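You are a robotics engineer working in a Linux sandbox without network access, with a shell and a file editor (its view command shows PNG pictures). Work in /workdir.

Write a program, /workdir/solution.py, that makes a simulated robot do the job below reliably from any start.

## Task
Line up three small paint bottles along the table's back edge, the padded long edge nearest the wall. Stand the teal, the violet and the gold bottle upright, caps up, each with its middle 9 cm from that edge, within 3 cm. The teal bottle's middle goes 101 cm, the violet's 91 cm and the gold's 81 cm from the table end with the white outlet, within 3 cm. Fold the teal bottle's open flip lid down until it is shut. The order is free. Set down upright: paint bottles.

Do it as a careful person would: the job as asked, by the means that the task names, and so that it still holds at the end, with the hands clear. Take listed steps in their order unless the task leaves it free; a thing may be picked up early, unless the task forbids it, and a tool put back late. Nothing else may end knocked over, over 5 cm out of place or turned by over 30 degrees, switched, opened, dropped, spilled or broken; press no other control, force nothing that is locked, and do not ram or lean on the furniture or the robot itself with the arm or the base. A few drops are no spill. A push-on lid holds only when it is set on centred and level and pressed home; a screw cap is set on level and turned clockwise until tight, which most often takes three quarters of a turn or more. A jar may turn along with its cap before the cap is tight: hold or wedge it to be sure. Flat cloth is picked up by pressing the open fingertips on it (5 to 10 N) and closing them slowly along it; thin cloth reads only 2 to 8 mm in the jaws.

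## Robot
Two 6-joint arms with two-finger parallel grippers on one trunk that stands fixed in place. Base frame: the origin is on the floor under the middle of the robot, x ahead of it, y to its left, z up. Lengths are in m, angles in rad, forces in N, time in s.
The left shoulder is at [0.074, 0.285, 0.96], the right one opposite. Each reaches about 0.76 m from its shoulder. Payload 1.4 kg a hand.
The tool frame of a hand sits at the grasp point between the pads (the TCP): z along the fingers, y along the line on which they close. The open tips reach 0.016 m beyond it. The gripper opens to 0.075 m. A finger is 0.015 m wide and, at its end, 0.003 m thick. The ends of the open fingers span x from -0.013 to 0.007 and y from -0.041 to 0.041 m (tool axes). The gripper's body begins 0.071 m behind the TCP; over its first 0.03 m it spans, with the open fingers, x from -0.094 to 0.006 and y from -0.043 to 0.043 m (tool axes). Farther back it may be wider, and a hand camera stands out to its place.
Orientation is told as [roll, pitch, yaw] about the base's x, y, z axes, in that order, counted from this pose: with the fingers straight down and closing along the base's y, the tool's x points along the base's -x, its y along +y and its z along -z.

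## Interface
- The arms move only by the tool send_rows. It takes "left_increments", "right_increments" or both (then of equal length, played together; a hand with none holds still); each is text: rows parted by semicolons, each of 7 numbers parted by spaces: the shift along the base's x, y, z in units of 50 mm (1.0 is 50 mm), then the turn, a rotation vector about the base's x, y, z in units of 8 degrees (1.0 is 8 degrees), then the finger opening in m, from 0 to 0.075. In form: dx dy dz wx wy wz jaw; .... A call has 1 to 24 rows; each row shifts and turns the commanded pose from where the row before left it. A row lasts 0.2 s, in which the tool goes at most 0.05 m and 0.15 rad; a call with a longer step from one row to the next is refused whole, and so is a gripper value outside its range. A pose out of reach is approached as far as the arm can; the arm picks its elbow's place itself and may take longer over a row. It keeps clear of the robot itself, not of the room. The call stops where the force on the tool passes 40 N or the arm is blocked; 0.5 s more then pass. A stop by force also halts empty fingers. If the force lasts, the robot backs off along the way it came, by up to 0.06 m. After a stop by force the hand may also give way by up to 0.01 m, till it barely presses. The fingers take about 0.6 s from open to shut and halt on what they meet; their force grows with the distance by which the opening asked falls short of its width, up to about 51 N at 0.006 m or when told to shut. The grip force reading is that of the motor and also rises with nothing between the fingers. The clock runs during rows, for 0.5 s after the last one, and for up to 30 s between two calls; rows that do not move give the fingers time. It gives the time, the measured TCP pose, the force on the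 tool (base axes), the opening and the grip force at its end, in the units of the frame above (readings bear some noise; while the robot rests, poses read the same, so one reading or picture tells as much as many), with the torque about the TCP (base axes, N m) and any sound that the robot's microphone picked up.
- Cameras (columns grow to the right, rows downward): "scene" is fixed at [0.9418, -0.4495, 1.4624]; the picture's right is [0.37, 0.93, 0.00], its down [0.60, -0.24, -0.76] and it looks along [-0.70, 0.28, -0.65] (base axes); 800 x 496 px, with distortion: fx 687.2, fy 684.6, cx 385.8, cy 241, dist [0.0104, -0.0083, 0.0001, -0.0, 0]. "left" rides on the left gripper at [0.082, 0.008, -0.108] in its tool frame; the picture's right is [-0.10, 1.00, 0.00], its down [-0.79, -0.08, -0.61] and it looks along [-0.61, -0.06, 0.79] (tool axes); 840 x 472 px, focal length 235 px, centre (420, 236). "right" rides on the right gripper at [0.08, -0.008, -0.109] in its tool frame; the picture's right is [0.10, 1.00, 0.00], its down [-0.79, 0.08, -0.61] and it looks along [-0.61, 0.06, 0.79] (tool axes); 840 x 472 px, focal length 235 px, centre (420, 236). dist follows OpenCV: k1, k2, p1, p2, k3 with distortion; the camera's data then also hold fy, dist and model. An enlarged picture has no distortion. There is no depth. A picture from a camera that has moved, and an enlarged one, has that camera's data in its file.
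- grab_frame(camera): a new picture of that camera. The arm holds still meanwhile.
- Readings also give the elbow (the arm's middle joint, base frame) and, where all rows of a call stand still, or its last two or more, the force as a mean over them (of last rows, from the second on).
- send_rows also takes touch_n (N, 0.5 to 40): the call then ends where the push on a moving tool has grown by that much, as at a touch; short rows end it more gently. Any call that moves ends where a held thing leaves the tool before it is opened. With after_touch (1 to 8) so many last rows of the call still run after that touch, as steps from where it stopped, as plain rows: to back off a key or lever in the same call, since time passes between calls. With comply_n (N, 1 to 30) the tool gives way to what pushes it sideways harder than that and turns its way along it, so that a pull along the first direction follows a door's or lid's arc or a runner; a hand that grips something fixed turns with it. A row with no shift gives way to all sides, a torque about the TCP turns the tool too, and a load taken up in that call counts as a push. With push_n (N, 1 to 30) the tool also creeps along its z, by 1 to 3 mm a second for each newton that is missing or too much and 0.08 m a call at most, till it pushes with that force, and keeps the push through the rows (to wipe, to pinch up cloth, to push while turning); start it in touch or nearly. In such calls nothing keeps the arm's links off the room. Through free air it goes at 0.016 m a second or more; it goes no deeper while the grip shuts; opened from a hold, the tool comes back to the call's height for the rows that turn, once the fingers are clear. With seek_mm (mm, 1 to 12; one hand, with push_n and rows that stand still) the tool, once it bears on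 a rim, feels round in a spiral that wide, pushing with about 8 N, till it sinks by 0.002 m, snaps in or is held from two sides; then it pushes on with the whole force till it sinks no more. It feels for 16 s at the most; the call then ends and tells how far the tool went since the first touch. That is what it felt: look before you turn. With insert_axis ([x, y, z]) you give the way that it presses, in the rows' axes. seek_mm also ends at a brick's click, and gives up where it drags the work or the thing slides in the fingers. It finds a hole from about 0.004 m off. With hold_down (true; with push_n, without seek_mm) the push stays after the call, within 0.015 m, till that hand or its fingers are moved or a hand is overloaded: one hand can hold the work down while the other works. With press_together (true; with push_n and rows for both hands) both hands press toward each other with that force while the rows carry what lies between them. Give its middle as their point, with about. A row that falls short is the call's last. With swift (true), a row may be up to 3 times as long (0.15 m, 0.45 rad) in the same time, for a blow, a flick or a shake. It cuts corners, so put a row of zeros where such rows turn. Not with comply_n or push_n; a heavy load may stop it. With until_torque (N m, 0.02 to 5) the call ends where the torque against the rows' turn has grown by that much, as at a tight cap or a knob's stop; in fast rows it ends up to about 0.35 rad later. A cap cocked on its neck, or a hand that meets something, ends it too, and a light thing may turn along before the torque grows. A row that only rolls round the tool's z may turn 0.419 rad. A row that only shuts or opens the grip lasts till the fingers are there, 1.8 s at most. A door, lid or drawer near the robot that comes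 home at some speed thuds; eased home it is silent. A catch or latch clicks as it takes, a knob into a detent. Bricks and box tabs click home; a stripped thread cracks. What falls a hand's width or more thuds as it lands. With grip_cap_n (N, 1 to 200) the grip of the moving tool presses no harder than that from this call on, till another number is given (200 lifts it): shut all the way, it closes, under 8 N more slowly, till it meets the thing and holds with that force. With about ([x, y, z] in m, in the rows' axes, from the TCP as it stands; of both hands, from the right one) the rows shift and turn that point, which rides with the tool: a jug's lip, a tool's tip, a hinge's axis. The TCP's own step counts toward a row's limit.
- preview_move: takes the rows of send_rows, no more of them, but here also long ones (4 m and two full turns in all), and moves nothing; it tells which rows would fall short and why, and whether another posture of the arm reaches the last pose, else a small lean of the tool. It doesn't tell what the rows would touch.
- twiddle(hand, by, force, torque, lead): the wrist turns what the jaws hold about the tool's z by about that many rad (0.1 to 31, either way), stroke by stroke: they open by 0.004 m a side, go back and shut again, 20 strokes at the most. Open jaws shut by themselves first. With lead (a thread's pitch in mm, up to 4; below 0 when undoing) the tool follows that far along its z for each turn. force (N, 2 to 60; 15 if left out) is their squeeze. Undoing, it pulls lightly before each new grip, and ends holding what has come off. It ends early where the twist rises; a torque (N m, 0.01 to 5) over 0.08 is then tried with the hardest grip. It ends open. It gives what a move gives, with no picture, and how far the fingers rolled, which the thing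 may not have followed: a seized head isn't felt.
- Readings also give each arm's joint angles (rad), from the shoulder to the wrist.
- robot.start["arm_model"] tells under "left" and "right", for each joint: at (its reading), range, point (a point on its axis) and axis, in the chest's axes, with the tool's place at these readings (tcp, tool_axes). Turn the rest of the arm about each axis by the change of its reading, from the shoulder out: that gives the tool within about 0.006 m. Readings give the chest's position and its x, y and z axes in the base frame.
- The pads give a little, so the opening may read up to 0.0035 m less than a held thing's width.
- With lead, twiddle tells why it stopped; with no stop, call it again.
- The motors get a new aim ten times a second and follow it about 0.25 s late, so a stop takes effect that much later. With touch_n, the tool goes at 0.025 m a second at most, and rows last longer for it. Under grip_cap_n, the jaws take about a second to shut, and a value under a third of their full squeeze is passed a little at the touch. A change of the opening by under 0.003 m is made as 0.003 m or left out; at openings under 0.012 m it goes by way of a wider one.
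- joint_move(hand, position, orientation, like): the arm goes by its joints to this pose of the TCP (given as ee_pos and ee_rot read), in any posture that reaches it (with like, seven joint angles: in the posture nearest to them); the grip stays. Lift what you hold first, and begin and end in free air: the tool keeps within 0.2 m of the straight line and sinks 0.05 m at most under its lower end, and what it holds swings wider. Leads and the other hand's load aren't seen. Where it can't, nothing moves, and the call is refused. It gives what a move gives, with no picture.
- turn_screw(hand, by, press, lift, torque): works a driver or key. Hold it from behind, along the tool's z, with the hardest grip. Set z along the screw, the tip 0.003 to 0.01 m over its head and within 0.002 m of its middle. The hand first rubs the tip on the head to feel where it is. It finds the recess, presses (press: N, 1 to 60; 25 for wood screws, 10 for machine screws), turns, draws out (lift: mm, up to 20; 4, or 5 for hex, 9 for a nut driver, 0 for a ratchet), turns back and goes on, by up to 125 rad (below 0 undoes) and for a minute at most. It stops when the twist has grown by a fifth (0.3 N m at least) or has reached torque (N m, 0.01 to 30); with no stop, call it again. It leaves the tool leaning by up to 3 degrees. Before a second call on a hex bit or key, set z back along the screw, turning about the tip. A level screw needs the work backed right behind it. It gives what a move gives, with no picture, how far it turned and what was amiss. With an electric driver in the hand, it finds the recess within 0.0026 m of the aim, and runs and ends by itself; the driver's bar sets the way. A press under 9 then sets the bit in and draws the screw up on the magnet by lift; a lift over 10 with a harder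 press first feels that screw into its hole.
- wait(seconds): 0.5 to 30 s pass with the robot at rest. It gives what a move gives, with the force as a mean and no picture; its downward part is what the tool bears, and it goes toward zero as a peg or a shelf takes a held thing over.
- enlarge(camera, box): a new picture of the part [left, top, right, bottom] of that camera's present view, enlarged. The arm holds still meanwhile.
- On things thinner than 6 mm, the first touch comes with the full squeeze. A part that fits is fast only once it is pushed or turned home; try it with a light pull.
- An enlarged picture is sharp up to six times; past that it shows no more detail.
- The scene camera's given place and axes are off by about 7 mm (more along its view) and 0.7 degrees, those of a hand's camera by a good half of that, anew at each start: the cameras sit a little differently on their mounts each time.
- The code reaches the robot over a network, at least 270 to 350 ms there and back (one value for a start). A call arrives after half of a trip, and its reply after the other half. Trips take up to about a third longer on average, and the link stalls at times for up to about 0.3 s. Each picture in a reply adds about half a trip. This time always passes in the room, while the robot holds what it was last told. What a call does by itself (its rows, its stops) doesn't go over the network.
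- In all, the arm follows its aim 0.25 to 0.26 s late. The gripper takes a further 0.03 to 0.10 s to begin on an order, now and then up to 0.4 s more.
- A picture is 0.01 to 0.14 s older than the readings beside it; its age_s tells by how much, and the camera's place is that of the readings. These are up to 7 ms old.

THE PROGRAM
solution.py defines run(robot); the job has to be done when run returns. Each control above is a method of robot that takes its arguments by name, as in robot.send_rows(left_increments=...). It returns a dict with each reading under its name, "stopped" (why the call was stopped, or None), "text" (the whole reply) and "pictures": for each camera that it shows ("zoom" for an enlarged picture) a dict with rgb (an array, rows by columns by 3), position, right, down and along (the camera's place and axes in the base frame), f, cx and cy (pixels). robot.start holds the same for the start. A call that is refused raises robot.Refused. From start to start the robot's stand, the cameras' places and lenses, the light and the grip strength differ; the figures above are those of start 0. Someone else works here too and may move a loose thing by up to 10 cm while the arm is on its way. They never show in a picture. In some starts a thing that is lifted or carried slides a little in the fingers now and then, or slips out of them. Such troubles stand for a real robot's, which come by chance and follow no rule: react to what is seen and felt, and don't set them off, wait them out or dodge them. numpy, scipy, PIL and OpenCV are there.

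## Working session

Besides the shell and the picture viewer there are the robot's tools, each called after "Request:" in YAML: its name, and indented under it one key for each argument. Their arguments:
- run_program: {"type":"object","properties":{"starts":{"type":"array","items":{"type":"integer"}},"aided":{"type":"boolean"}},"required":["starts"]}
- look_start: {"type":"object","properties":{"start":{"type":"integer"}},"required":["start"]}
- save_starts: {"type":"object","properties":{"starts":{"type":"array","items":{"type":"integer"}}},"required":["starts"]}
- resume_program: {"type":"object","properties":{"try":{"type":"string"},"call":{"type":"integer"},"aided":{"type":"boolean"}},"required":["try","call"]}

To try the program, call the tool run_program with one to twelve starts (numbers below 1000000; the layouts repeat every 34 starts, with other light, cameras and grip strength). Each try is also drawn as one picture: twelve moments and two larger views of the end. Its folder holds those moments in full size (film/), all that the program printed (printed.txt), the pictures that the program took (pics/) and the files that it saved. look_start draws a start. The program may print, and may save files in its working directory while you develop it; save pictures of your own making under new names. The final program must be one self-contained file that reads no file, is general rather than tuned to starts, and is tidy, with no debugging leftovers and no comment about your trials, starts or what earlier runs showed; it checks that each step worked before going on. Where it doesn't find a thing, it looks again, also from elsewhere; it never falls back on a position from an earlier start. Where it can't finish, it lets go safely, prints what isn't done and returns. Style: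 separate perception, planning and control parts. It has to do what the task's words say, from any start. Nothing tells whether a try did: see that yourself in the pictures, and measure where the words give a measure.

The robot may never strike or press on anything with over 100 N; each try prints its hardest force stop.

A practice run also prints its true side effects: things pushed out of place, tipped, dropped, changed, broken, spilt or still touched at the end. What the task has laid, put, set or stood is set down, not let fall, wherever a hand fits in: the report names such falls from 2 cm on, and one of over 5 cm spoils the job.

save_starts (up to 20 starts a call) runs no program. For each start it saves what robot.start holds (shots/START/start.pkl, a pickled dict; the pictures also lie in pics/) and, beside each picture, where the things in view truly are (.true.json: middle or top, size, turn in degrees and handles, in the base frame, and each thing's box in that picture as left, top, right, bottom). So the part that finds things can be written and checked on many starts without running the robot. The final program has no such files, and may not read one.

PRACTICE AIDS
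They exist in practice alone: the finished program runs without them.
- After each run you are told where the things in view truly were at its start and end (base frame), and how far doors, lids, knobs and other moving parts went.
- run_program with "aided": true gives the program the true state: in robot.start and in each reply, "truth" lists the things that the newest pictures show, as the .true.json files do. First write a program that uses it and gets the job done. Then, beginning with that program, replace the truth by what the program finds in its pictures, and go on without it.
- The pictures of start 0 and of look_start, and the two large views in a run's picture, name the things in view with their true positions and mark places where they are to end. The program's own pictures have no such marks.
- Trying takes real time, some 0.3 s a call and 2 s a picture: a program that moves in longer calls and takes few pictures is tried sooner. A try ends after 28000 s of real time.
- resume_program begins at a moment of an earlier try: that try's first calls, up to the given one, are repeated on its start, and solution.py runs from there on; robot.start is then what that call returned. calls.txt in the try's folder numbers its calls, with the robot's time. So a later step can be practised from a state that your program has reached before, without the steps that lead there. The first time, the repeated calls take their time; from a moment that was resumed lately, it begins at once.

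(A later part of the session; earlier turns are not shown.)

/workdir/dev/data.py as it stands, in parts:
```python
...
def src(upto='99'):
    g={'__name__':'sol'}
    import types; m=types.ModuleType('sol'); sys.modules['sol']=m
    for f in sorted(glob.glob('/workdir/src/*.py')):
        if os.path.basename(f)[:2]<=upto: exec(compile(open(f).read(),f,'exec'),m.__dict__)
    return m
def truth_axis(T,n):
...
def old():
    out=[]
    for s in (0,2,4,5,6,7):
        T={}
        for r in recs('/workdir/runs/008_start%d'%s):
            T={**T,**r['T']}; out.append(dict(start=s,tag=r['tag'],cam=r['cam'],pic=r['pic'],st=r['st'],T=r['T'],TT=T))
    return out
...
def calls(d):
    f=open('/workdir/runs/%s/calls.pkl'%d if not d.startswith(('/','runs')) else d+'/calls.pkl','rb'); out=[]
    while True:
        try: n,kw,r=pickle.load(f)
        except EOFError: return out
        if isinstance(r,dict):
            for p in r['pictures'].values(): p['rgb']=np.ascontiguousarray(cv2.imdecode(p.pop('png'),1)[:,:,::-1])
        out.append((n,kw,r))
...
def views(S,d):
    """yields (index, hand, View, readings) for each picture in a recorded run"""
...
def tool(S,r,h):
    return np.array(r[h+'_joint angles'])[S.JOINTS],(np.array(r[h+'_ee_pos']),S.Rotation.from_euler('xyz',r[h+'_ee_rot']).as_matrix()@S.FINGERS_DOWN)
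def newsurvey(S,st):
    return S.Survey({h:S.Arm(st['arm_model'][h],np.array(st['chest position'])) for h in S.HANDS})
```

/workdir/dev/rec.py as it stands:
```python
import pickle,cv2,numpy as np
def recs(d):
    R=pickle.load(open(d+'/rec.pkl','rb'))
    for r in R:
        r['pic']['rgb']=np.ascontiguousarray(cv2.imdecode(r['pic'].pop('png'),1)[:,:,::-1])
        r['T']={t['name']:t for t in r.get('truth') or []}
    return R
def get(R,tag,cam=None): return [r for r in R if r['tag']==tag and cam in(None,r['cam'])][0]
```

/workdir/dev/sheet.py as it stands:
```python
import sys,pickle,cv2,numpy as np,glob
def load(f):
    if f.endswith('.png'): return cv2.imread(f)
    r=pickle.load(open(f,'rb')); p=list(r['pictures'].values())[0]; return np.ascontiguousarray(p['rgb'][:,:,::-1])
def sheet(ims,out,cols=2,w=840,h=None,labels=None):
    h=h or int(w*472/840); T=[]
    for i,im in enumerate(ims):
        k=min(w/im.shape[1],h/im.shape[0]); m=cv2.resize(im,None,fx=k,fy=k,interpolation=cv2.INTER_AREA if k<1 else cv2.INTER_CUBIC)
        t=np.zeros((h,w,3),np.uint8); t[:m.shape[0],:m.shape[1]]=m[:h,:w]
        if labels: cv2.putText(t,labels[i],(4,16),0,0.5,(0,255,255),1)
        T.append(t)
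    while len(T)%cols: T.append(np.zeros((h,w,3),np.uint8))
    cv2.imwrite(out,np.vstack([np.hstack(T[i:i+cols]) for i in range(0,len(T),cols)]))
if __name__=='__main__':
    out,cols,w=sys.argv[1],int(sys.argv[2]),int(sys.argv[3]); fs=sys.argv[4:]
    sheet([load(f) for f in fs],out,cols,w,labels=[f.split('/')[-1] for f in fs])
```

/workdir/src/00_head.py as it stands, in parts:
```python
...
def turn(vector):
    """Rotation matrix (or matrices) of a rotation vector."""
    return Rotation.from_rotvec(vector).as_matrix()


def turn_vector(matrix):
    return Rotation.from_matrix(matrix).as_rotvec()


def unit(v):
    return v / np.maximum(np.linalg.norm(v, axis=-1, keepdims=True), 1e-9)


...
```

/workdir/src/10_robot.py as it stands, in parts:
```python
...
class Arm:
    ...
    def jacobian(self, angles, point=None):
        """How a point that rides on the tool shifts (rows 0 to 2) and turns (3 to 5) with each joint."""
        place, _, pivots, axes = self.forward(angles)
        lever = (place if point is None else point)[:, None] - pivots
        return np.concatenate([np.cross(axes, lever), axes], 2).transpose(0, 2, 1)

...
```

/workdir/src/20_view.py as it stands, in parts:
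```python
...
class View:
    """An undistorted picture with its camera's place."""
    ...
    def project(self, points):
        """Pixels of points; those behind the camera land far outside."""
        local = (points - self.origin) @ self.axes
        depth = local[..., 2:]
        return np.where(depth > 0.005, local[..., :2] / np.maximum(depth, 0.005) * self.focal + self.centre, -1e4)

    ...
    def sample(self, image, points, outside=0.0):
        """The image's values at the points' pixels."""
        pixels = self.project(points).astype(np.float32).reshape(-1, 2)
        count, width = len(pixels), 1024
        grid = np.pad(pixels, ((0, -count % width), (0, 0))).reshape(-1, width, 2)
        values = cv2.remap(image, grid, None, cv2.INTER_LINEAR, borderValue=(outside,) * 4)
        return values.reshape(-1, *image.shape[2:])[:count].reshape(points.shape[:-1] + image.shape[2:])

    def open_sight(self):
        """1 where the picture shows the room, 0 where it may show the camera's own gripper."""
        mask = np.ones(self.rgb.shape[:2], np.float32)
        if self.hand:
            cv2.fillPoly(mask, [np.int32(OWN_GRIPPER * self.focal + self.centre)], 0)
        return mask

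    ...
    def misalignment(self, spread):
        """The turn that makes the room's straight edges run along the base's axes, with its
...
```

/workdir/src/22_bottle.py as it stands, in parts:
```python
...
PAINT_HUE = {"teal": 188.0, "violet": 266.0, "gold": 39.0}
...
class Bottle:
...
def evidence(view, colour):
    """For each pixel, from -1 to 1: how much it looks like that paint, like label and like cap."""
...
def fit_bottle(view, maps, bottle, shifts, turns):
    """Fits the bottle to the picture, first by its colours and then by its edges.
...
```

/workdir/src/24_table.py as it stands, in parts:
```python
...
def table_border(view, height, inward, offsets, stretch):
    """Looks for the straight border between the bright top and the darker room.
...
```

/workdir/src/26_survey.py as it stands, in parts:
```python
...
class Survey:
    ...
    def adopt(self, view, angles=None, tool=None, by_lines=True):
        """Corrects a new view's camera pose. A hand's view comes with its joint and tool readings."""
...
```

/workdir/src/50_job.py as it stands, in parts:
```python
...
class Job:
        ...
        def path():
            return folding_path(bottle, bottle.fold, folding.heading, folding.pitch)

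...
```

View /workdir/my/a.png

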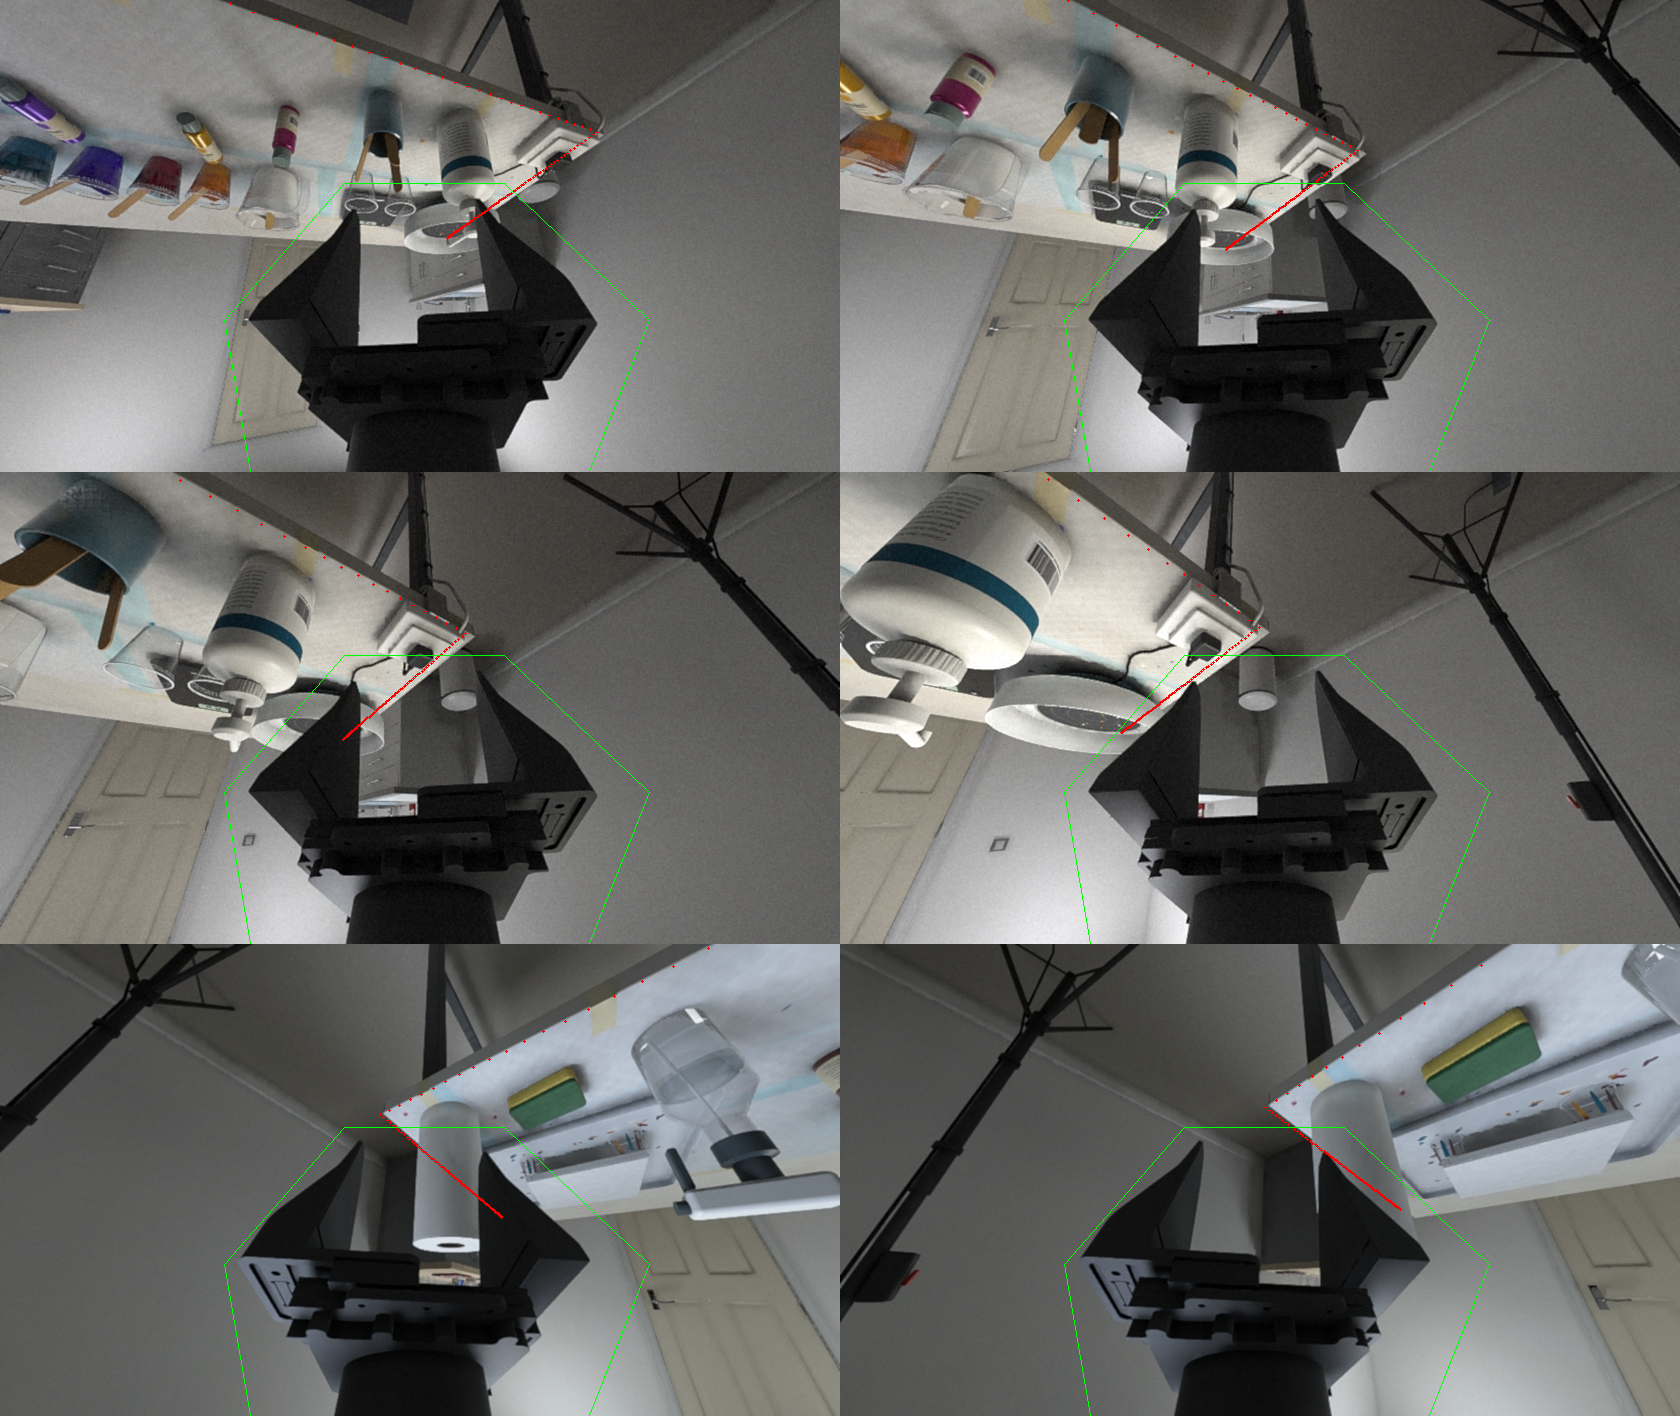

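```bash
cd /workdir && cat > /tmp/t3.py <<'E'
import os; os.environ['OMP_NUM_THREADS']='1'
import sys,time; sys.path.insert(0,'/workdir/dev')
from data import *
S=src('50')
rows=[]
for d in ('012_start0','012_start5'):
  ims=[]
  C=calls(d); TT={}
  for n,kw,r in C: TT.update({t['name']:t for t in r.get('truth') or []})
  t=TT['padded table back']['top']; ex,ey=t[0]-.075,t[1]+.91
  W=pickle.load(open('/tmp/world_%s.pkl'%d,'rb'))
  if d.endswith('0'):
    for k,t in TT.items(): print(k,{a:b for a,b in t.items() if a not in('name','box')})
  for i,c,v,r,T in views(S,d):
    if i not in (8,11,13,17): continue
    sv=newsurvey(S,W['st']); sv.state=W['state'].copy(); sv.doubt=W['doubt'].copy()
    sv.adopt(v,*tool(S,r,c))
    g=np.stack(np.meshgrid(ex+np.arange(-.05,.45,.001),ey+np.arange(.1,-.3,-.001),.762,indexing='ij'),-1)[:,:,0]
    im=np.uint8(v.sample(v.rgb[:,:,::-1].astype(np.float32),g)); im[::4,100]=(0,0,255); im[50,::4]=(0,0,255)
    ims.append(im)
  rows.append(np.hstack(ims))
cv2.imwrite('/workdir/my/a.png',np.vstack(rows))
E
python /tmp/t3.py
```

```text
teal paint bottle {'centre': [0.497, -0.211, 0.779], 'size': [0.033, 0.033, 0.096], 'yaw': 92.0, 'tilt': 89, 'foot_top_z': [0.762, 0.796]}
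padded table back {'top': [0.335, -0.05, 0.762], 'size': [0.72, 0.12], 'yaw': 90.0}
teal bottle lid {'centre': [0.432, -0.213, 0.765], 'handles': [[0.417, -0.213, 0.764]], 'moves': 'turns', 'axis': [0.04, -1.0, 0.0], 'pivot': [0.445, -0.212, 0.766], 'now': 87.5, 'shut_open': [0.0, 150.0]}
violet paint bottle {'centre': [0.508, -0.107, 0.778], 'size': [0.033, 0.033, 0.096], 'yaw': 94.0, 'tilt': 90, 'foot_top_z': [0.761, 0.795]}
gold paint bottle {'centre': [0.505, 0.095, 0.778], 'size': [0.033, 0.033, 0.096], 'yaw': 92.0, 'tilt': 90, 'foot_top_z': [0.761, 0.795]}
spray trigger {'centre': [0.345, -0.614, 0.938], 'handles': [[0.345, -0.617, 0.934]], 'moves': 'turns', 'axis': [1.0, 0.0, 0.0], 'pivot': [0.345, -0.613, 0.965], 'now': -0.0, 'shut_open': [0.0, 20.0]}
water spray bottle {'centre': [0.345, -0.583, 0.874], 'size': [0.091, 0.066, 0.225], 'yaw': 90.0, 'tilt': 0, 'foot_top_z': [0.762, 0.987]}
gold bottle lid {'centre': [0.451, 0.093, 0.778], 'handles': [[0.45, 0.093, 0.792]], 'moves': 'turns', 'axis': [0.04, -1.0, 0.0], 'pivot': [0.453, 0.093, 0.764], 'now': 0.0, 'shut_open': [0.0, 150.0]}
gold bottle cap {'centre': [0.461, 0.093, 0.778], 'size': [0.026, 0.026, 0.015], 'yaw': 92.0, 'tilt': 90, 'foot_top_z': [0.765, 0.791]}
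berry bottle lid {'centre': [0.4, 0.25, 0.863], 'handles': [[0.414, 0.25, 0.865]], 'moves': 'turns', 'axis': [0.0, -1.0, 0.0], 'pivot': [0.387, 0.25, 0.861], 'now': -0.0, 'shut_open': [0.0, 150.0]}
berry bottle cap {'centre': [0.4, 0.25, 0.853], 'size': [0.026, 0.026, 0.015], 'yaw': 90.0, 'tilt': 0, 'foot_top_z': [0.846, 0.861]}
violet bottle lid {'centre': [0.455, -0.111, 0.778], 'handles': [[0.454, -0.111, 0.792]], 'moves': 'turns', 'axis': [0.08, -1.0, 0.0], 'pivot': [0.457, -0.111, 0.764], 'now': 0.0, 'shut_open': [0.0, 150.0]}
berry paint bottle {'centre': [0.4, 0.25, 0.81], 'size': [0.033, 0.033, 0.096], 'yaw': 90.0, 'tilt': 0, 'foot_top_z': [0.762, 0.857]}
violet bottle cap {'centre': [0.465, -0.11, 0.778], 'size': [0.026, 0.026, 0.015], 'yaw': 94.0, 'tilt': 90, 'foot_top_z': [0.765, 0.791]}
sponge {'centre': [0.365, -0.71, 0.778], 'corners': [[0.328, -0.671, 0.765], [0.343, -0.759, 0.765], [0.402, -0.749, 0.765], [0.387, -0.661, 0.779]], 'top_z': 0.794}
copper jar cap {'centre': [0.5, -0.38, 0.856], 'size': [0.042, 0.042, 0.015], 'yaw': 90.0, 'tilt': 0, 'foot_top_z': [0.848, 0.863]}
teal bottle cap {'centre': [0.453, -0.212, 0.78], 'size': [0.026, 0.026, 0.015], 'yaw': 92.0, 'tilt': 89, 'foot_top_z': [0.767, 0.792]}
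gold stir stick {'centre': [0.619, 0.061, 0.831], 'size': [0.018, 0.002, 0.15], 'yaw': 7.0, 'tilt': 30, 'foot_top_z': [0.766, 0.896]}
clean stir stick {'centre': [0.351, 0.419, 0.839], 'size': [0.018, 0.002, 0.15], 'yaw': 138.0, 'tilt': 13, 'foot_top_z': [0.766, 0.913]}
copper paint jar {'centre': [0.5, -0.38, 0.811], 'size': [0.051, 0.05, 0.098], 'yaw': 90.0, 'tilt': 0, 'foot_top_z': [0.762, 0.86]}
stick pot {'centre': [0.335, 0.4, 0.804], 'size': [0.064, 0.064, 0.085], 'yaw': 90.0, 'tilt': 0, 'foot_top_z': [0.762, 0.847]}
medium pump {'centre': [0.352, 0.55, 0.977], 'handles': [[0.335, 0.55, 0.988]], 'moves': 'slides', 'axis': [0.0, 0.0, -1.0], 'now': -0.0, 'shut_open': [0.0, 0.018]}
pump collar {'centre': [0.335, 0.55, 0.938], 'size': [0.038, 0.038, 0.015], 'yaw': 90.0, 'tilt': 0, 'foot_top_z': [0.931, 0.946]}
pouring medium bottle {'centre': [0.335, 0.55, 0.852], 'size': [0.09, 0.09, 0.181], 'yaw': 90.0, 'tilt': 0, 'foot_top_z': [0.762, 0.943]}
paint spinner plug {'centre': [0.312, 0.77, 0.802], 'size': [0.036, 0.04, 0.043], 'yaw': 90.0, 'tilt': 0, 'foot_top_z': [0.78, 0.823]}
paint spinner cord {'centre': [0.446, 0.739, 0.775], 'corners': [[0.342, 0.77, 0.813], [0.579, 0.71, 0.778], [0.579, 0.71, 0.778], [0.342, 0.77, 0.813]], 'top_z': 0.82}
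copper stir stick {'centre': [0.634, -0.325, 0.831], 'size': [0.018, 0.002, 0.15], 'yaw': 11.0, 'tilt': 30, 'foot_top_z': [0.766, 0.896]}
kitchen roll {'centre': [0.345, -0.87, 0.877], 'size': [0.112, 0.112, 0.23], 'yaw': 90.0, 'tilt': 0, 'foot_top_z': [0.762, 0.992]}
```

View /workdir/my/a.png

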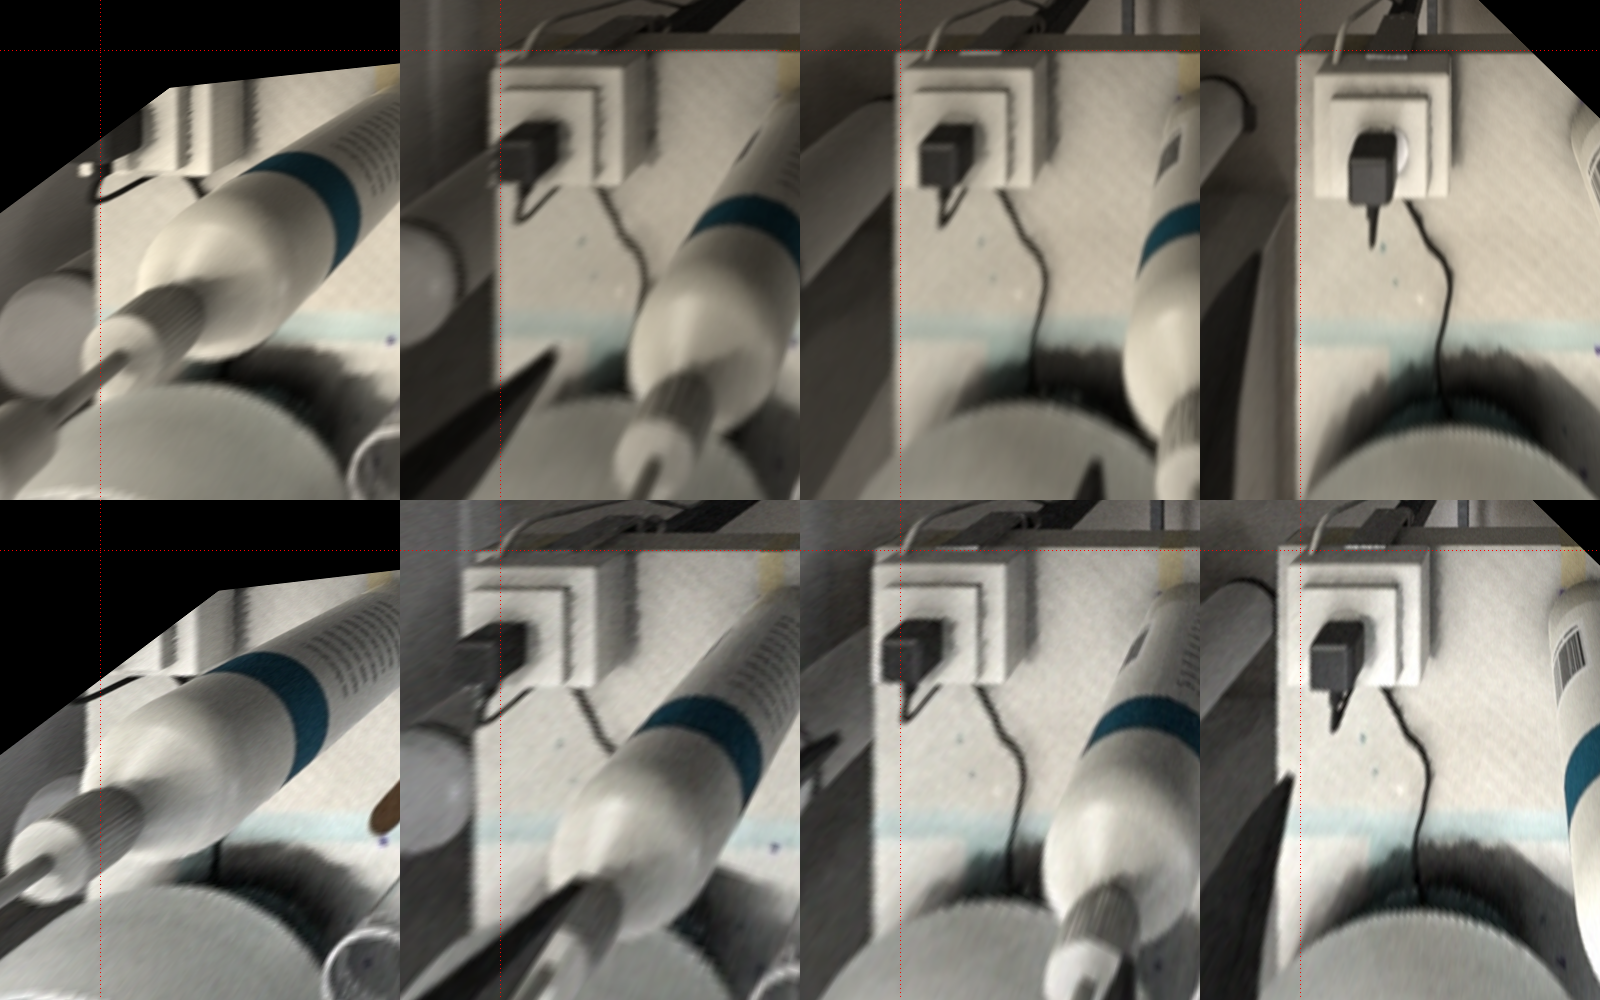

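```bash
cd /workdir && cat > /tmp/t4.py <<'E'
import os; os.environ['OMP_NUM_THREADS']='1'
import sys,time; sys.path.insert(0,'/workdir/dev')
from data import *
from scipy.optimize import least_squares
S=src('50')
d='012_start5'
for i,c,v,r,T in views(S,d):
    if i==11:
        for k,t in T.items():
            if 'size' in t and len(t['size'])==3 and t.get('tilt')==0:
                s=np.array(t['size'])/2; cs=np.array(list(S.itertools.product((-1,1),repeat=3)))*s
                P=np.array(t['centre'])+cs@S.turn(np.radians(t['yaw'])*S.UP).T
                p=v.project(P); print(k,t['box'],p.min(0).round(1),p.max(0).round(1))
        print({k:x for k,x in calls(d)[i][2]['pictures']['left'].items() if k!='rgb'})
E
python /tmp/t4.py
```

```text
Traceback (most recent call last):
  File "/tmp/t4.py", line 13, in <module>
    p=v.project(P); print(k,t['box'],p.min(0).round(1),p.max(0).round(1))
                            ~^^^^^^^
KeyError: 'box'
```

```bash
cd /workdir && python - <<'E'
import sys; sys.path.insert(0,'/workdir/dev')
from data import *
C=calls('012_start5')
r=C[11][2]
print(r.keys()); print(r['truth'][0]); print({k:x for k,x in r['pictures']['left'].items() if k!='rgb'})
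E
ls runs/012_start5 runs/012_start5/pics | head -50; cat runs/012_start5/pics/*left.json | head -c 1200; echo; head -c 700 shots/5/pics/000_left.true.json
```

```text
dict_keys(['stopped', 'text', 'taken', 'truth', 'pictures'])
{'name': 'teal paint bottle', 'centre': [0.497, -0.161, 0.779], 'size': [0.033, 0.033, 0.096], 'yaw': 92.0, 'tilt': 89, 'foot_top_z': [0.762, 0.796]}
{'position': array([0.032, 0.399, 1.111]), 'right': array([-0.381,  0.922,  0.066]), 'down': array([0.274, 0.044, 0.961]), 'along': array([ 0.883,  0.384, -0.27 ]), 'f': 235.1, 'cx': 420.0, 'cy': 236.0, 'age_s': 0.033}
runs/012_start5:
calls.pkl
calls.txt
film
film.png
log.txt
pics
printed.txt
solution.py

runs/012_start5/pics:
000_left.json
000_left.png
000_right.json
000_right.png
000_scene.json
000_scene.png
002_right.json
002_right.png
005_right.json
005_right.png
007_left.json
007_left.png
009_left.json
009_left.png
011_scene.json
011_scene.png
013_left.json
013_left.png
015_left.json
015_left.png
018_left.json
018_left.png
020_left.json
020_left.png
024_right.json
024_right.png
026_right.json
026_right.png
029_right.json
029_right.png
031_right.json
031_right.png
{"position": [0.1764, 0.1013, 1.1173], "right": [0.0959, 0.9954, -0.0118], "down": [0.7839, -0.0683, 0.6171], "along": [0.6134, -0.0684, -0.7868], "f": 235.1, "cx": 420.0, "cy": 236.0, "age_s": 0.033}{"position": [0.1356, 0.1036, 1.1167], "right": [0.0603, 0.9971, -0.0471], "down": [0.3769, 0.0209, 0.926], "along": [0.9244, -0.0735, -0.3744], "f": 235.1, "cx": 420.0, "cy": 236.0, "age_s": 0.042}{"position": [0.1219, 0.2802, 1.1101], "right": [0.0713, 0.9971, -0.0274], "down": [0.375, -0.0015, 0.9271], "along": [0.9243, -0.0764, -0.374], "f": 235.1, "cx": 420.0, "cy": 236.0, "age_s": 0.028}{"position": [0.032, 0.3991, 1.111], "right":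 [-0.3808, 0.9223, 0.0659], "down": [0.2739, 0.0444, 0.9607], "along": [0.8831, 0.3838, -0.2696], "f": 235.1, "cx": 420.0, "cy": 236.0, "age_s": 0.033}{"position": [0.0334, 0.5323, 1.0988], "right": [-0.5285, 0.8474, 0.0504], "down": [0.2838, 0.1204, 0.9513], "along": [0.8001, 0.517, -0.3042], "f": 235.1, "cx": 420.0, "cy": 236.0, "age_s": 0.039}{"position": [0.0383, 0.647, 1.0678], "right": [-0.5908, 0.8047, 0.0584], "down": [0.3243, 0.1706, 0.9304], "along": [0.7388, 0.5686, -0.3619], "f": 235.1, "cx": 420.0, "cy": 236.0, "age_s": 0.032}{"position": [
{"time_s": 0.0, "things": [{"name": "teal paint bottle", "centre": [0.497, -0.161, 0.779], "size": [0.033, 0.033, 0.096], "yaw": 92.0, "tilt": 89, "foot_top_z": [0.762, 0.796], "box": [278, 262, 297, 279]}, {"name": "padded table back", "top": [0.335, 0.0, 0.762], "size": [0.72, 0.12], "yaw": 90.0}, {"name": "teal bottle lid", "centre": [0.432, -0.163, 0.765], "handles": [[0.417, -0.163, 0.764]], "moves": "turns", "axis": [0.04, -1.0, 0.0], "pivot": [0.445, -0.162, 0.766], "now": 87.5, "shut_open": [0.0, 150.0], "box": [272, 244, 288, 257]}, {"name": "violet paint bottle", "centre": [0.508, -0.057, 0.778], "size": [0.033, 0.033, 0.096], "yaw": 94.0, "tilt": 90, "foot_top_z": [0.761, 0.795], 
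```

```bash
cd /workdir && cat > /tmp/t4.py <<'E'
import os; os.environ['OMP_NUM_THREADS']='1'
import sys,time; sys.path.insert(0,'/workdir/dev')
from data import *
from scipy.optimize import least_squares
S=src('50'); S.PAINT_HUE['berry']=328.
def job(d):
    out=[]; P=lambda *a: out.append(' '.join(str(x) for x in a)); TT={}
    C=calls(d)
    for n,kw,r in C: TT.update({t['name']:t for t in r.get('truth') or []})
    t=TT['padded table back']['top']; ex,ey=t[0]-.075,t[1]+.91
    W=pickle.load(open('/tmp/world_%s.pkl'%d,'rb'))
    for i,c,v,r,T in views(S,d):
        if c!='left' or i>13: continue
        sv=newsurvey(S,W['st']); sv.state=W['state'].copy(); sv.doubt=W['doubt'].copy()
        ra=v.axes.copy(); ang,tl=tool(S,r,c); sv.adopt(v,ang,tl)
        model=sv.arms[c].jacobian(ang[None])[0,3:]@sv[c+' joints']
        obs=[]
        for col in('teal','violet','gold','berry'):
            m,ax=truth_axis(TT,col)
            px=v.project(m)
            if not(30<px[0]<810 and 20<px[1]<460) or v.sample(v.open_sight(),m)<1: continue
            b=S.fit_bottle(v,S.evidence(v,col),S.Bottle(col,m,ax,col=='teal'),.012*np.eye(3),[]); b=S.fit_bottle(v,S.evidence(v,col),b,.004*np.eye(3),[])
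            if b.likeness>.3: obs.append((col,m,b.middle-v.origin))
        e=S.table_border(v,.762,S.X,ex+np.arange(-.05,.05,.001),v.origin[1]+np.arange(-.3,.3,.004))
        f=S.table_border(v,.762,-S.Y,-ey+np.arange(-.06,.06,.001),ex+np.arange(0.14,.35,.004))
        def res(p):
            o=v.origin+p[:3]; R=S.turn(p[3:6]); out=[]
            for col,m,s in obs: out+=list(np.cross(S.unit(R@s),S.unit(m-o))/.002)
            if e:
                for dy in(-.15,.15): s=R@(np.array([e[0],v.origin[1]+dy,.762])-v.origin); out.append(((o+s*(.762-o[2])/s[2])[0]-ex)/.002)
            if f: s=R@(np.array([ex+.22,-f[0],.762])-v.origin); out.append(((o+s*(.762-o[2])/s[2])[1]-ey)/.003)
            return np.r_[out,p[3:6]/np.radians(.25)]
        q=least_squares(res,np.zeros(6))
        P(d,i,'ang',ang.round(2),'rotres',np.degrees(S.turn_vector(v.axes@ra.T)-model).round(1),'corr',((v.origin-v.read_origin)*1e3).round(0),'more',(q.x[:3]*1e3).round(0),np.degrees(q.x[3:]).round(1),'cost %.1f'%q.cost,'size',[(col[0],round(float(np.linalg.norm(s)/np.linalg.norm(m-v.origin-q.x[:3])),3)) for col,m,s in obs],bool(e),bool(f))
    P('table',sv['table'],np.degrees(sv['left joints']).round(1),sv['left mount']*1e3)
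    return '\n'.join(out)
from multiprocessing import Pool
with Pool(2) as P: print('\n'.join(P.map(job,['012_start0','012_start1','012_start5','012_start12'])))
E
python /tmp/t4.py
```

```text
012_start0 0 ang [0.81 0.38 1.49 1.27 1.56 0.81] rotres [ 0.4 -0.7 -0. ] corr [6. 1. 3.] more [ 3.  2. -6.] [-0.  0.  0.] cost 0.0 size [('b', 1.034)] True False
012_start0 6 ang [ 0.9  -0.12  1.64  1.27  1.94  0.82] rotres [ 0.5 -0.6  0.1] corr [4. 2. 7.] more [ 1. -1. -4.] [-0.1 -0.1  0.1] cost 0.6 size [('t', 1.029), ('v', 1.046), ('g', 1.02), ('b', 1.032)] False False
012_start0 8 ang [ 0.13 -0.54  1.94  1.29  1.61  0.11] rotres [ 0.3 -0.6 -0.1] corr [4. 1. 7.] more [ 1. -0. -4.] [ 0.  -0.1  0.1] cost 0.9 size [('t', 1.031), ('v', 1.03), ('g', 1.017), ('b', 1.032)] True True
012_start0 11 ang [-1.3  -0.56  1.89  1.42  1.13 -0.79] rotres [-0.1 -0.5 -0. ] corr [3. 1. 8.] more [ 2.  2. -5.] [-0.  -0.1  0. ] cost 0.7 size [('g', 1.018), ('b', 1.025)] True True
012_start0 13 ang [-1.43 -0.06  1.63  1.2   1.16 -0.77] rotres [-0.3 -0.5 -0. ] corr [4. 2. 8.] more [  5.  -3. -10.] [-0. -0.  0.] cost 0.0 size [('b', 1.038)] True False
table 0.7668425133076207 [ 0.4  0.2 -0.5  1.1  0.7  1. ] [-7.657  2.774 -1.815]
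012_start1 0 ang [0.55 0.28 1.62 1.23 1.58 0.55] rotres [ 0.3 -0.7 -0.1] corr [1. 6. 2.] more [11. -0.  2.] [ 0.  0. -0.] cost 0.0 size [] True False
012_start1 6 ang [ 0.89 -0.15  1.67  1.24  1.95  0.86] rotres [ 0.5 -0.9 -0.1] corr [ 2. 10.  2.] more [ 9. -1. -5.] [-0. -0.  0.] cost 0.1 size [('t', 1.053), ('v', 1.057), ('g', 1.026), ('b', 1.038)] True False
012_start1 8 ang [ 0.13 -0.56  1.95  1.25  1.61  0.17] rotres [ 0.3 -0.6 -0.1] corr [-1.  5.  4.] more [ 8. -3. -5.] [-0.  -0.   0.1] cost 0.8 size [('t', 1.039), ('v', 1.055), ('b', 1.032)] True True
012_start1 11 ang [-1.   -0.55  1.92  1.24  1.27 -0.45] rotres [-0.3 -0.5 -0.1] corr [ 1. -2.  3.] more [ 6. -6. -7.] [ 0. -0. -0.] cost 0.7 size [('v', 1.029), ('g', 1.019), ('b', 1.031)] True True
012_start1 13 ang [-1.27 -0.07  1.63  1.09  1.25 -0.55] rotres [-0.6 -0.4 -0. ] corr [ 3. -1.  2.] more [ 12. -13. -10.] [ 0.  0. -0.] cost 0.0 size [('b', 1.035)] True False
table 0.761571594377102 [ 0.1  0.7 -1.1  4.1  0.  -2.2] [-6.056 -1.86   5.614]
012_start5 0 ang [0.71 0.17 1.52 1.44 1.57 0.71] rotres [ 0.3 -0.4 -0. ] corr [ 5. 11.  5.] more [ 8. -2. -1.] [ 0.1 -0.   0. ] cost 0.2 size [('b', 1.032)] True True
012_start5 6 ang [ 0.89 -0.16  1.67  1.23  1.92  0.87] rotres [ 0.5 -0.4  0. ] corr [ 3. 15.  5.] more [ 7. -1. -7.] [ 0. -0.  0.] cost 0.4 size [('t', 1.031), ('v', 1.049), ('g', 1.029), ('b', 1.03)] False True
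012_start5 8 ang [ 0.13 -0.58  1.96  1.23  1.58  0.16] rotres [ 0.3 -0.3 -0.3] corr [-2.  9. 10.] more [ 4. -5. -7.] [-0.  -0.1  0.1] cost 1.2 size [('t', 1.034), ('v', 1.046), ('g', 1.021), ('b', 1.026)] True True
012_start5 11 ang [-1.3  -0.61  1.92  1.35  1.12 -0.72] rotres [ 0.2 -0.4  0. ] corr [-2. -3. 11.] more [  4. -13.  -9.] [ 0. -0.  0.] cost 1.0 size [('v', 1.032), ('g', 1.018), ('b', 1.026)] True True
012_start5 13 ang [-1.45 -0.1   1.67  1.13  1.14 -0.71] rotres [-0.3 -0.3  0.1] corr [-0. -2.  9.] more [ 10. -20. -12.] [ 0. -0. -0.] cost 0.0 size [('b', 1.038)] True False
table 0.7615522218207071 [ 0.5  0.9 -0.7  4.4  2.3 -2.3] [-9.943  0.454 -1.562]
012_start12 0 ang [0.8  0.35 1.52 1.26 1.57 0.8 ] rotres [ 0.4 -1.1 -0.2] corr [ 2.  9. -7.] more [ 3. -2. -4.] [-0. -0.  0.] cost 0.0 size [('b', 1.027)] True False
012_start12 6 ang [ 0.89 -0.12  1.64  1.28  1.92  0.89] rotres [ 0.5 -1.  -0. ] corr [ 5. 10. -5.] more [ 1. -4. -3.] [-0. -0.  0.] cost 0.4 size [('t', 1.026), ('v', 1.048), ('g', 1.024), ('b', 1.031)] False False
012_start12 8 ang [ 0.11 -0.54  1.94  1.28  1.58  0.18] rotres [ 0.3 -0.9 -0.1] corr [ 4. 11. -2.] more [-0. -4. -3.] [ 0.  -0.1  0.1] cost 0.8 size [('t', 1.03), ('v', 1.027), ('g', 1.019), ('b', 1.027)] True True
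012_start12 11 ang [-1.28 -0.56  1.9   1.4   1.12 -0.69] rotres [-0.3 -0.6 -0.1] corr [-3. 11. -0.] more [ 0. -4. -6.] [ 0. -0. -0.] cost 0.6 size [('g', 1.019), ('b', 1.031)] True True
012_start12 13 ang [-1.43 -0.07  1.63  1.2   1.15 -0.69] rotres [-0.5 -0.5 -0.2] corr [-4. 11. -2.] more [ 3. -7. -9.] [-0.  0.  0.] cost 0.0 size [('b', 1.032)] True False
table 0.7636455919388633 [ 0.4  0.6 -0.3  0.4  1.5 -3.7] [-1.672  1.72   3.335]
```

```bash
cd /workdir && cat > /tmp/t5.py <<'E'
import os; os.environ['OMP_NUM_THREADS']='1'
import sys,time; sys.path.insert(0,'/workdir/dev')
from data import *
from scipy.optimize import least_squares
S=src('50'); S.PAINT_HUE['berry']=328.
D=old()
def job(k):
    r=D[k]; c=r['cam']; TT=r['TT']
    if c=='scene' or r['st'][c+'_grip_width']<0.04: return []
    v=S.View(r['pic'],c); rot,info=v.misalignment(np.radians(3.5)); v.axes=S.turn(rot)@v.axes
    obs=[]
    for col in('teal','violet','gold','berry'):
        t=truth_axis(TT,col)
        if t is None: continue
        m,ax=t; px=v.project(m)
        if not(30<px[0]<810 and 20<px[1]<460) or np.linalg.norm(m-v.origin)>.45: continue
        E=S.evidence(v,col); b=S.fit_bottle(v,E,S.Bottle(col,m,ax,col=='teal'),.012*np.eye(3),[]); b=S.fit_bottle(v,E,b,.004*np.eye(3),[])
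        if b.likeness>.4: obs.append((col,m,b.middle-v.origin,ax))
    if len(obs)<2: return []
    def res(p):
        o=v.origin+p[:3]; R=S.turn(p[3:6]); out=[]
        for col,m,s,ax in obs: out+=list(np.cross(S.unit(R@s),S.unit(m-o))/.003)
        return np.r_[out,p[3:6]/np.radians(.25)]
    q=least_squares(res,np.zeros(6)); cov=np.linalg.inv(q.jac.T@q.jac); o=v.origin+q.x[:3]
    return [(col,ax[2]>.9,np.linalg.norm(m-o),np.linalg.norm(s)/np.linalg.norm(m-o),np.sqrt(S.unit(s)@cov[:3,:3]@S.unit(s))/np.linalg.norm(s),len(obs),r['tag']) for col,m,s,ax in obs if q.cost<3]
from multiprocessing import Pool
with Pool(2) as P: R=sum(P.map(job,range(len(D))),[])
pickle.dump(R,open('/tmp/bias.pkl','wb'))
for up in(0,1):
  for col in('teal','violet','gold','berry'):
    for lo,hi in((0,.15),(.15,.21),(.21,.28),(.28,.36),(.36,.5)):
        x=np.array([r[3] for r in R if r[0]==col and r[1]==up and lo<=r[2]<hi and r[4]<.02])
        if len(x): print('up' if up else 'lying',col,lo,hi,len(x),x.mean().round(3),x.std().round(3))
E
python /tmp/t5.py
```

```text
lying teal 0.15 0.21 6 1.023 0.006
lying teal 0.21 0.28 2 1.031 0.004
lying teal 0.28 0.36 3 1.027 0.004
lying teal 0.36 0.5 13 1.022 0.007
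lying violet 0.15 0.21 6 1.03 0.005
lying violet 0.21 0.28 5 1.033 0.006
lying violet 0.28 0.36 12 1.017 0.005
lying violet 0.36 0.5 6 1.028 0.008
lying gold 0.15 0.21 5 1.023 0.033
lying gold 0.21 0.28 1 1.039 0.0
lying gold 0.28 0.36 4 1.013 0.001
lying gold 0.36 0.5 1 1.015 0.0
up teal 0.28 0.36 4 1.031 0.002
up teal 0.36 0.5 1 1.036 0.0
up violet 0.21 0.28 1 0.982 0.0
up violet 0.28 0.36 5 1.018 0.003
up violet 0.36 0.5 6 1.023 0.002
up gold 0.15 0.21 1 1.022 0.0
up gold 0.21 0.28 5 1.02 0.008
up gold 0.28 0.36 4 1.008 0.011
up gold 0.36 0.5 8 1.014 0.003
up berry 0.28 0.36 5 1.02 0.003
```

```bash
cd /workdir && sed -i 's/^S=src(.50.); S.PAINT_HUE/S=src("50"); exec(sys.argv[1],S.__dict__); S.PAINT_HUE/' /tmp/t5.py && cat >> /tmp/t5.py <<'E'
x=np.array([r[3] for r in R if r[4]<.02]); print('all',x.mean().round(4),np.median(x).round(4),x.std().round(4))
E
time python /tmp/t5.py 'RADIUS=0.0161;CAP_RADIUS=0.0127' | awk '{printf "%s | ", $0} END {print ""}'; python /tmp/t5.py 'RADIUS=0.0161;CAP_RADIUS=0.0130' | awk '{printf "%s | ", $0} END {print ""}';  python /tmp/t5.py 'RADIUS=0.0159;CAP_RADIUS=0.0128' | awk '{printf "%s | ", $0} END {print ""}'
```

```text
lying teal 0.15 0.21 6 1.012 0.006 | lying teal 0.21 0.28 1 1.025 0.0 | lying teal 0.28 0.36 3 1.021 0.003 | lying teal 0.36 0.5 13 1.017 0.005 | lying violet 0.15 0.21 6 1.016 0.005 | lying violet 0.21 0.28 4 1.009 0.011 | lying violet 0.28 0.36 12 1.013 0.005 | lying violet 0.36 0.5 7 1.018 0.003 | lying gold 0.15 0.21 5 1.013 0.027 | lying gold 0.21 0.28 1 1.03 0.0 | lying gold 0.28 0.36 5 1.006 0.001 | lying gold 0.36 0.5 1 1.008 0.0 | up teal 0.28 0.36 4 1.021 0.003 | up teal 0.36 0.5 1 1.024 0.0 | up violet 0.28 0.36 5 1.009 0.002 | up violet 0.36 0.5 6 1.014 0.002 | up gold 0.15 0.21 1 1.012 0.0 | up gold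 0.21 0.28 5 1.006 0.008 | up gold 0.28 0.36 4 0.999 0.01 | up gold 0.36 0.5 8 1.006 0.003 | up berry 0.28 0.36 6 1.011 0.004 | all 1.0127 1.0124 0.0095 | 
lying teal 0.15 0.21 6 1.015 0.006 | lying teal 0.21 0.28 2 1.024 0.004 | lying teal 0.28 0.36 3 1.022 0.003 | lying teal 0.36 0.5 13 1.018 0.006 | lying violet 0.15 0.21 6 1.023 0.005 | lying violet 0.21 0.28 5 1.015 0.014 | lying violet 0.28 0.36 12 1.014 0.005 | lying violet 0.36 0.5 7 1.02 0.004 | lying gold 0.15 0.21 5 1.026 0.022 | lying gold 0.21 0.28 1 1.033 0.0 | lying gold 0.28 0.36 5 1.007 0.001 | lying gold 0.36 0.5 1 1.009 0.0 | up teal 0.28 0.36 4 1.022 0.002 | up teal 0.36 0.5 1 1.026 0.0 | up violet 0.21 0.28 1 0.978 0.0 | up violet 0.28 0.36 5 1.011 0.002 | up violet 0.36 0.5 6 1.015 0.002 | up gold 0.15 0.21 1 1.019 0.0 | up gold 0.21 0.28 5 1.014 0.008 | up gold 0.28 0.36 4 1.002 0.01 | up gold 0.36 0.5 8 1.008 0.003 | up berry 0.28 0.36 6 1.013 0.003 | all 1.0154 1.0146 0.01 | 
lying teal 0.15 0.21 6 1.009 0.007 | lying teal 0.21 0.28 1 1.024 0.0 | lying teal 0.28 0.36 3 1.018 0.003 | lying teal 0.36 0.5 13 1.015 0.005 | lying violet 0.15 0.21 6 1.015 0.005 | lying violet 0.21 0.28 4 1.007 0.013 | lying violet 0.28 0.36 12 1.011 0.005 | lying violet 0.36 0.5 7 1.016 0.003 | lying gold 0.15 0.21 5 1.016 0.023 | lying gold 0.21 0.28 1 1.031 0.0 | lying gold 0.28 0.36 5 1.003 0.001 | lying gold 0.36 0.5 1 1.006 0.0 | up teal 0.28 0.36 4 1.016 0.003 | up teal 0.36 0.5 1 1.023 0.0 | up violet 0.28 0.36 5 1.006 0.002 | up violet 0.36 0.5 6 1.011 0.002 | up gold 0.15 0.21 1 1.013 0.0 | up gold 0.21 0.28 5 1.007 0.008 | up gold 0.28 0.36 4 0.996 0.009 | up gold 0.36 0.5 8 1.004 0.003 | up berry 0.28 0.36 6 1.009 0.004 | all 1.0108 1.0101 0.0092 | 
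real	1m16.460s
user	2m23.586s
sys	0m0.809s
```

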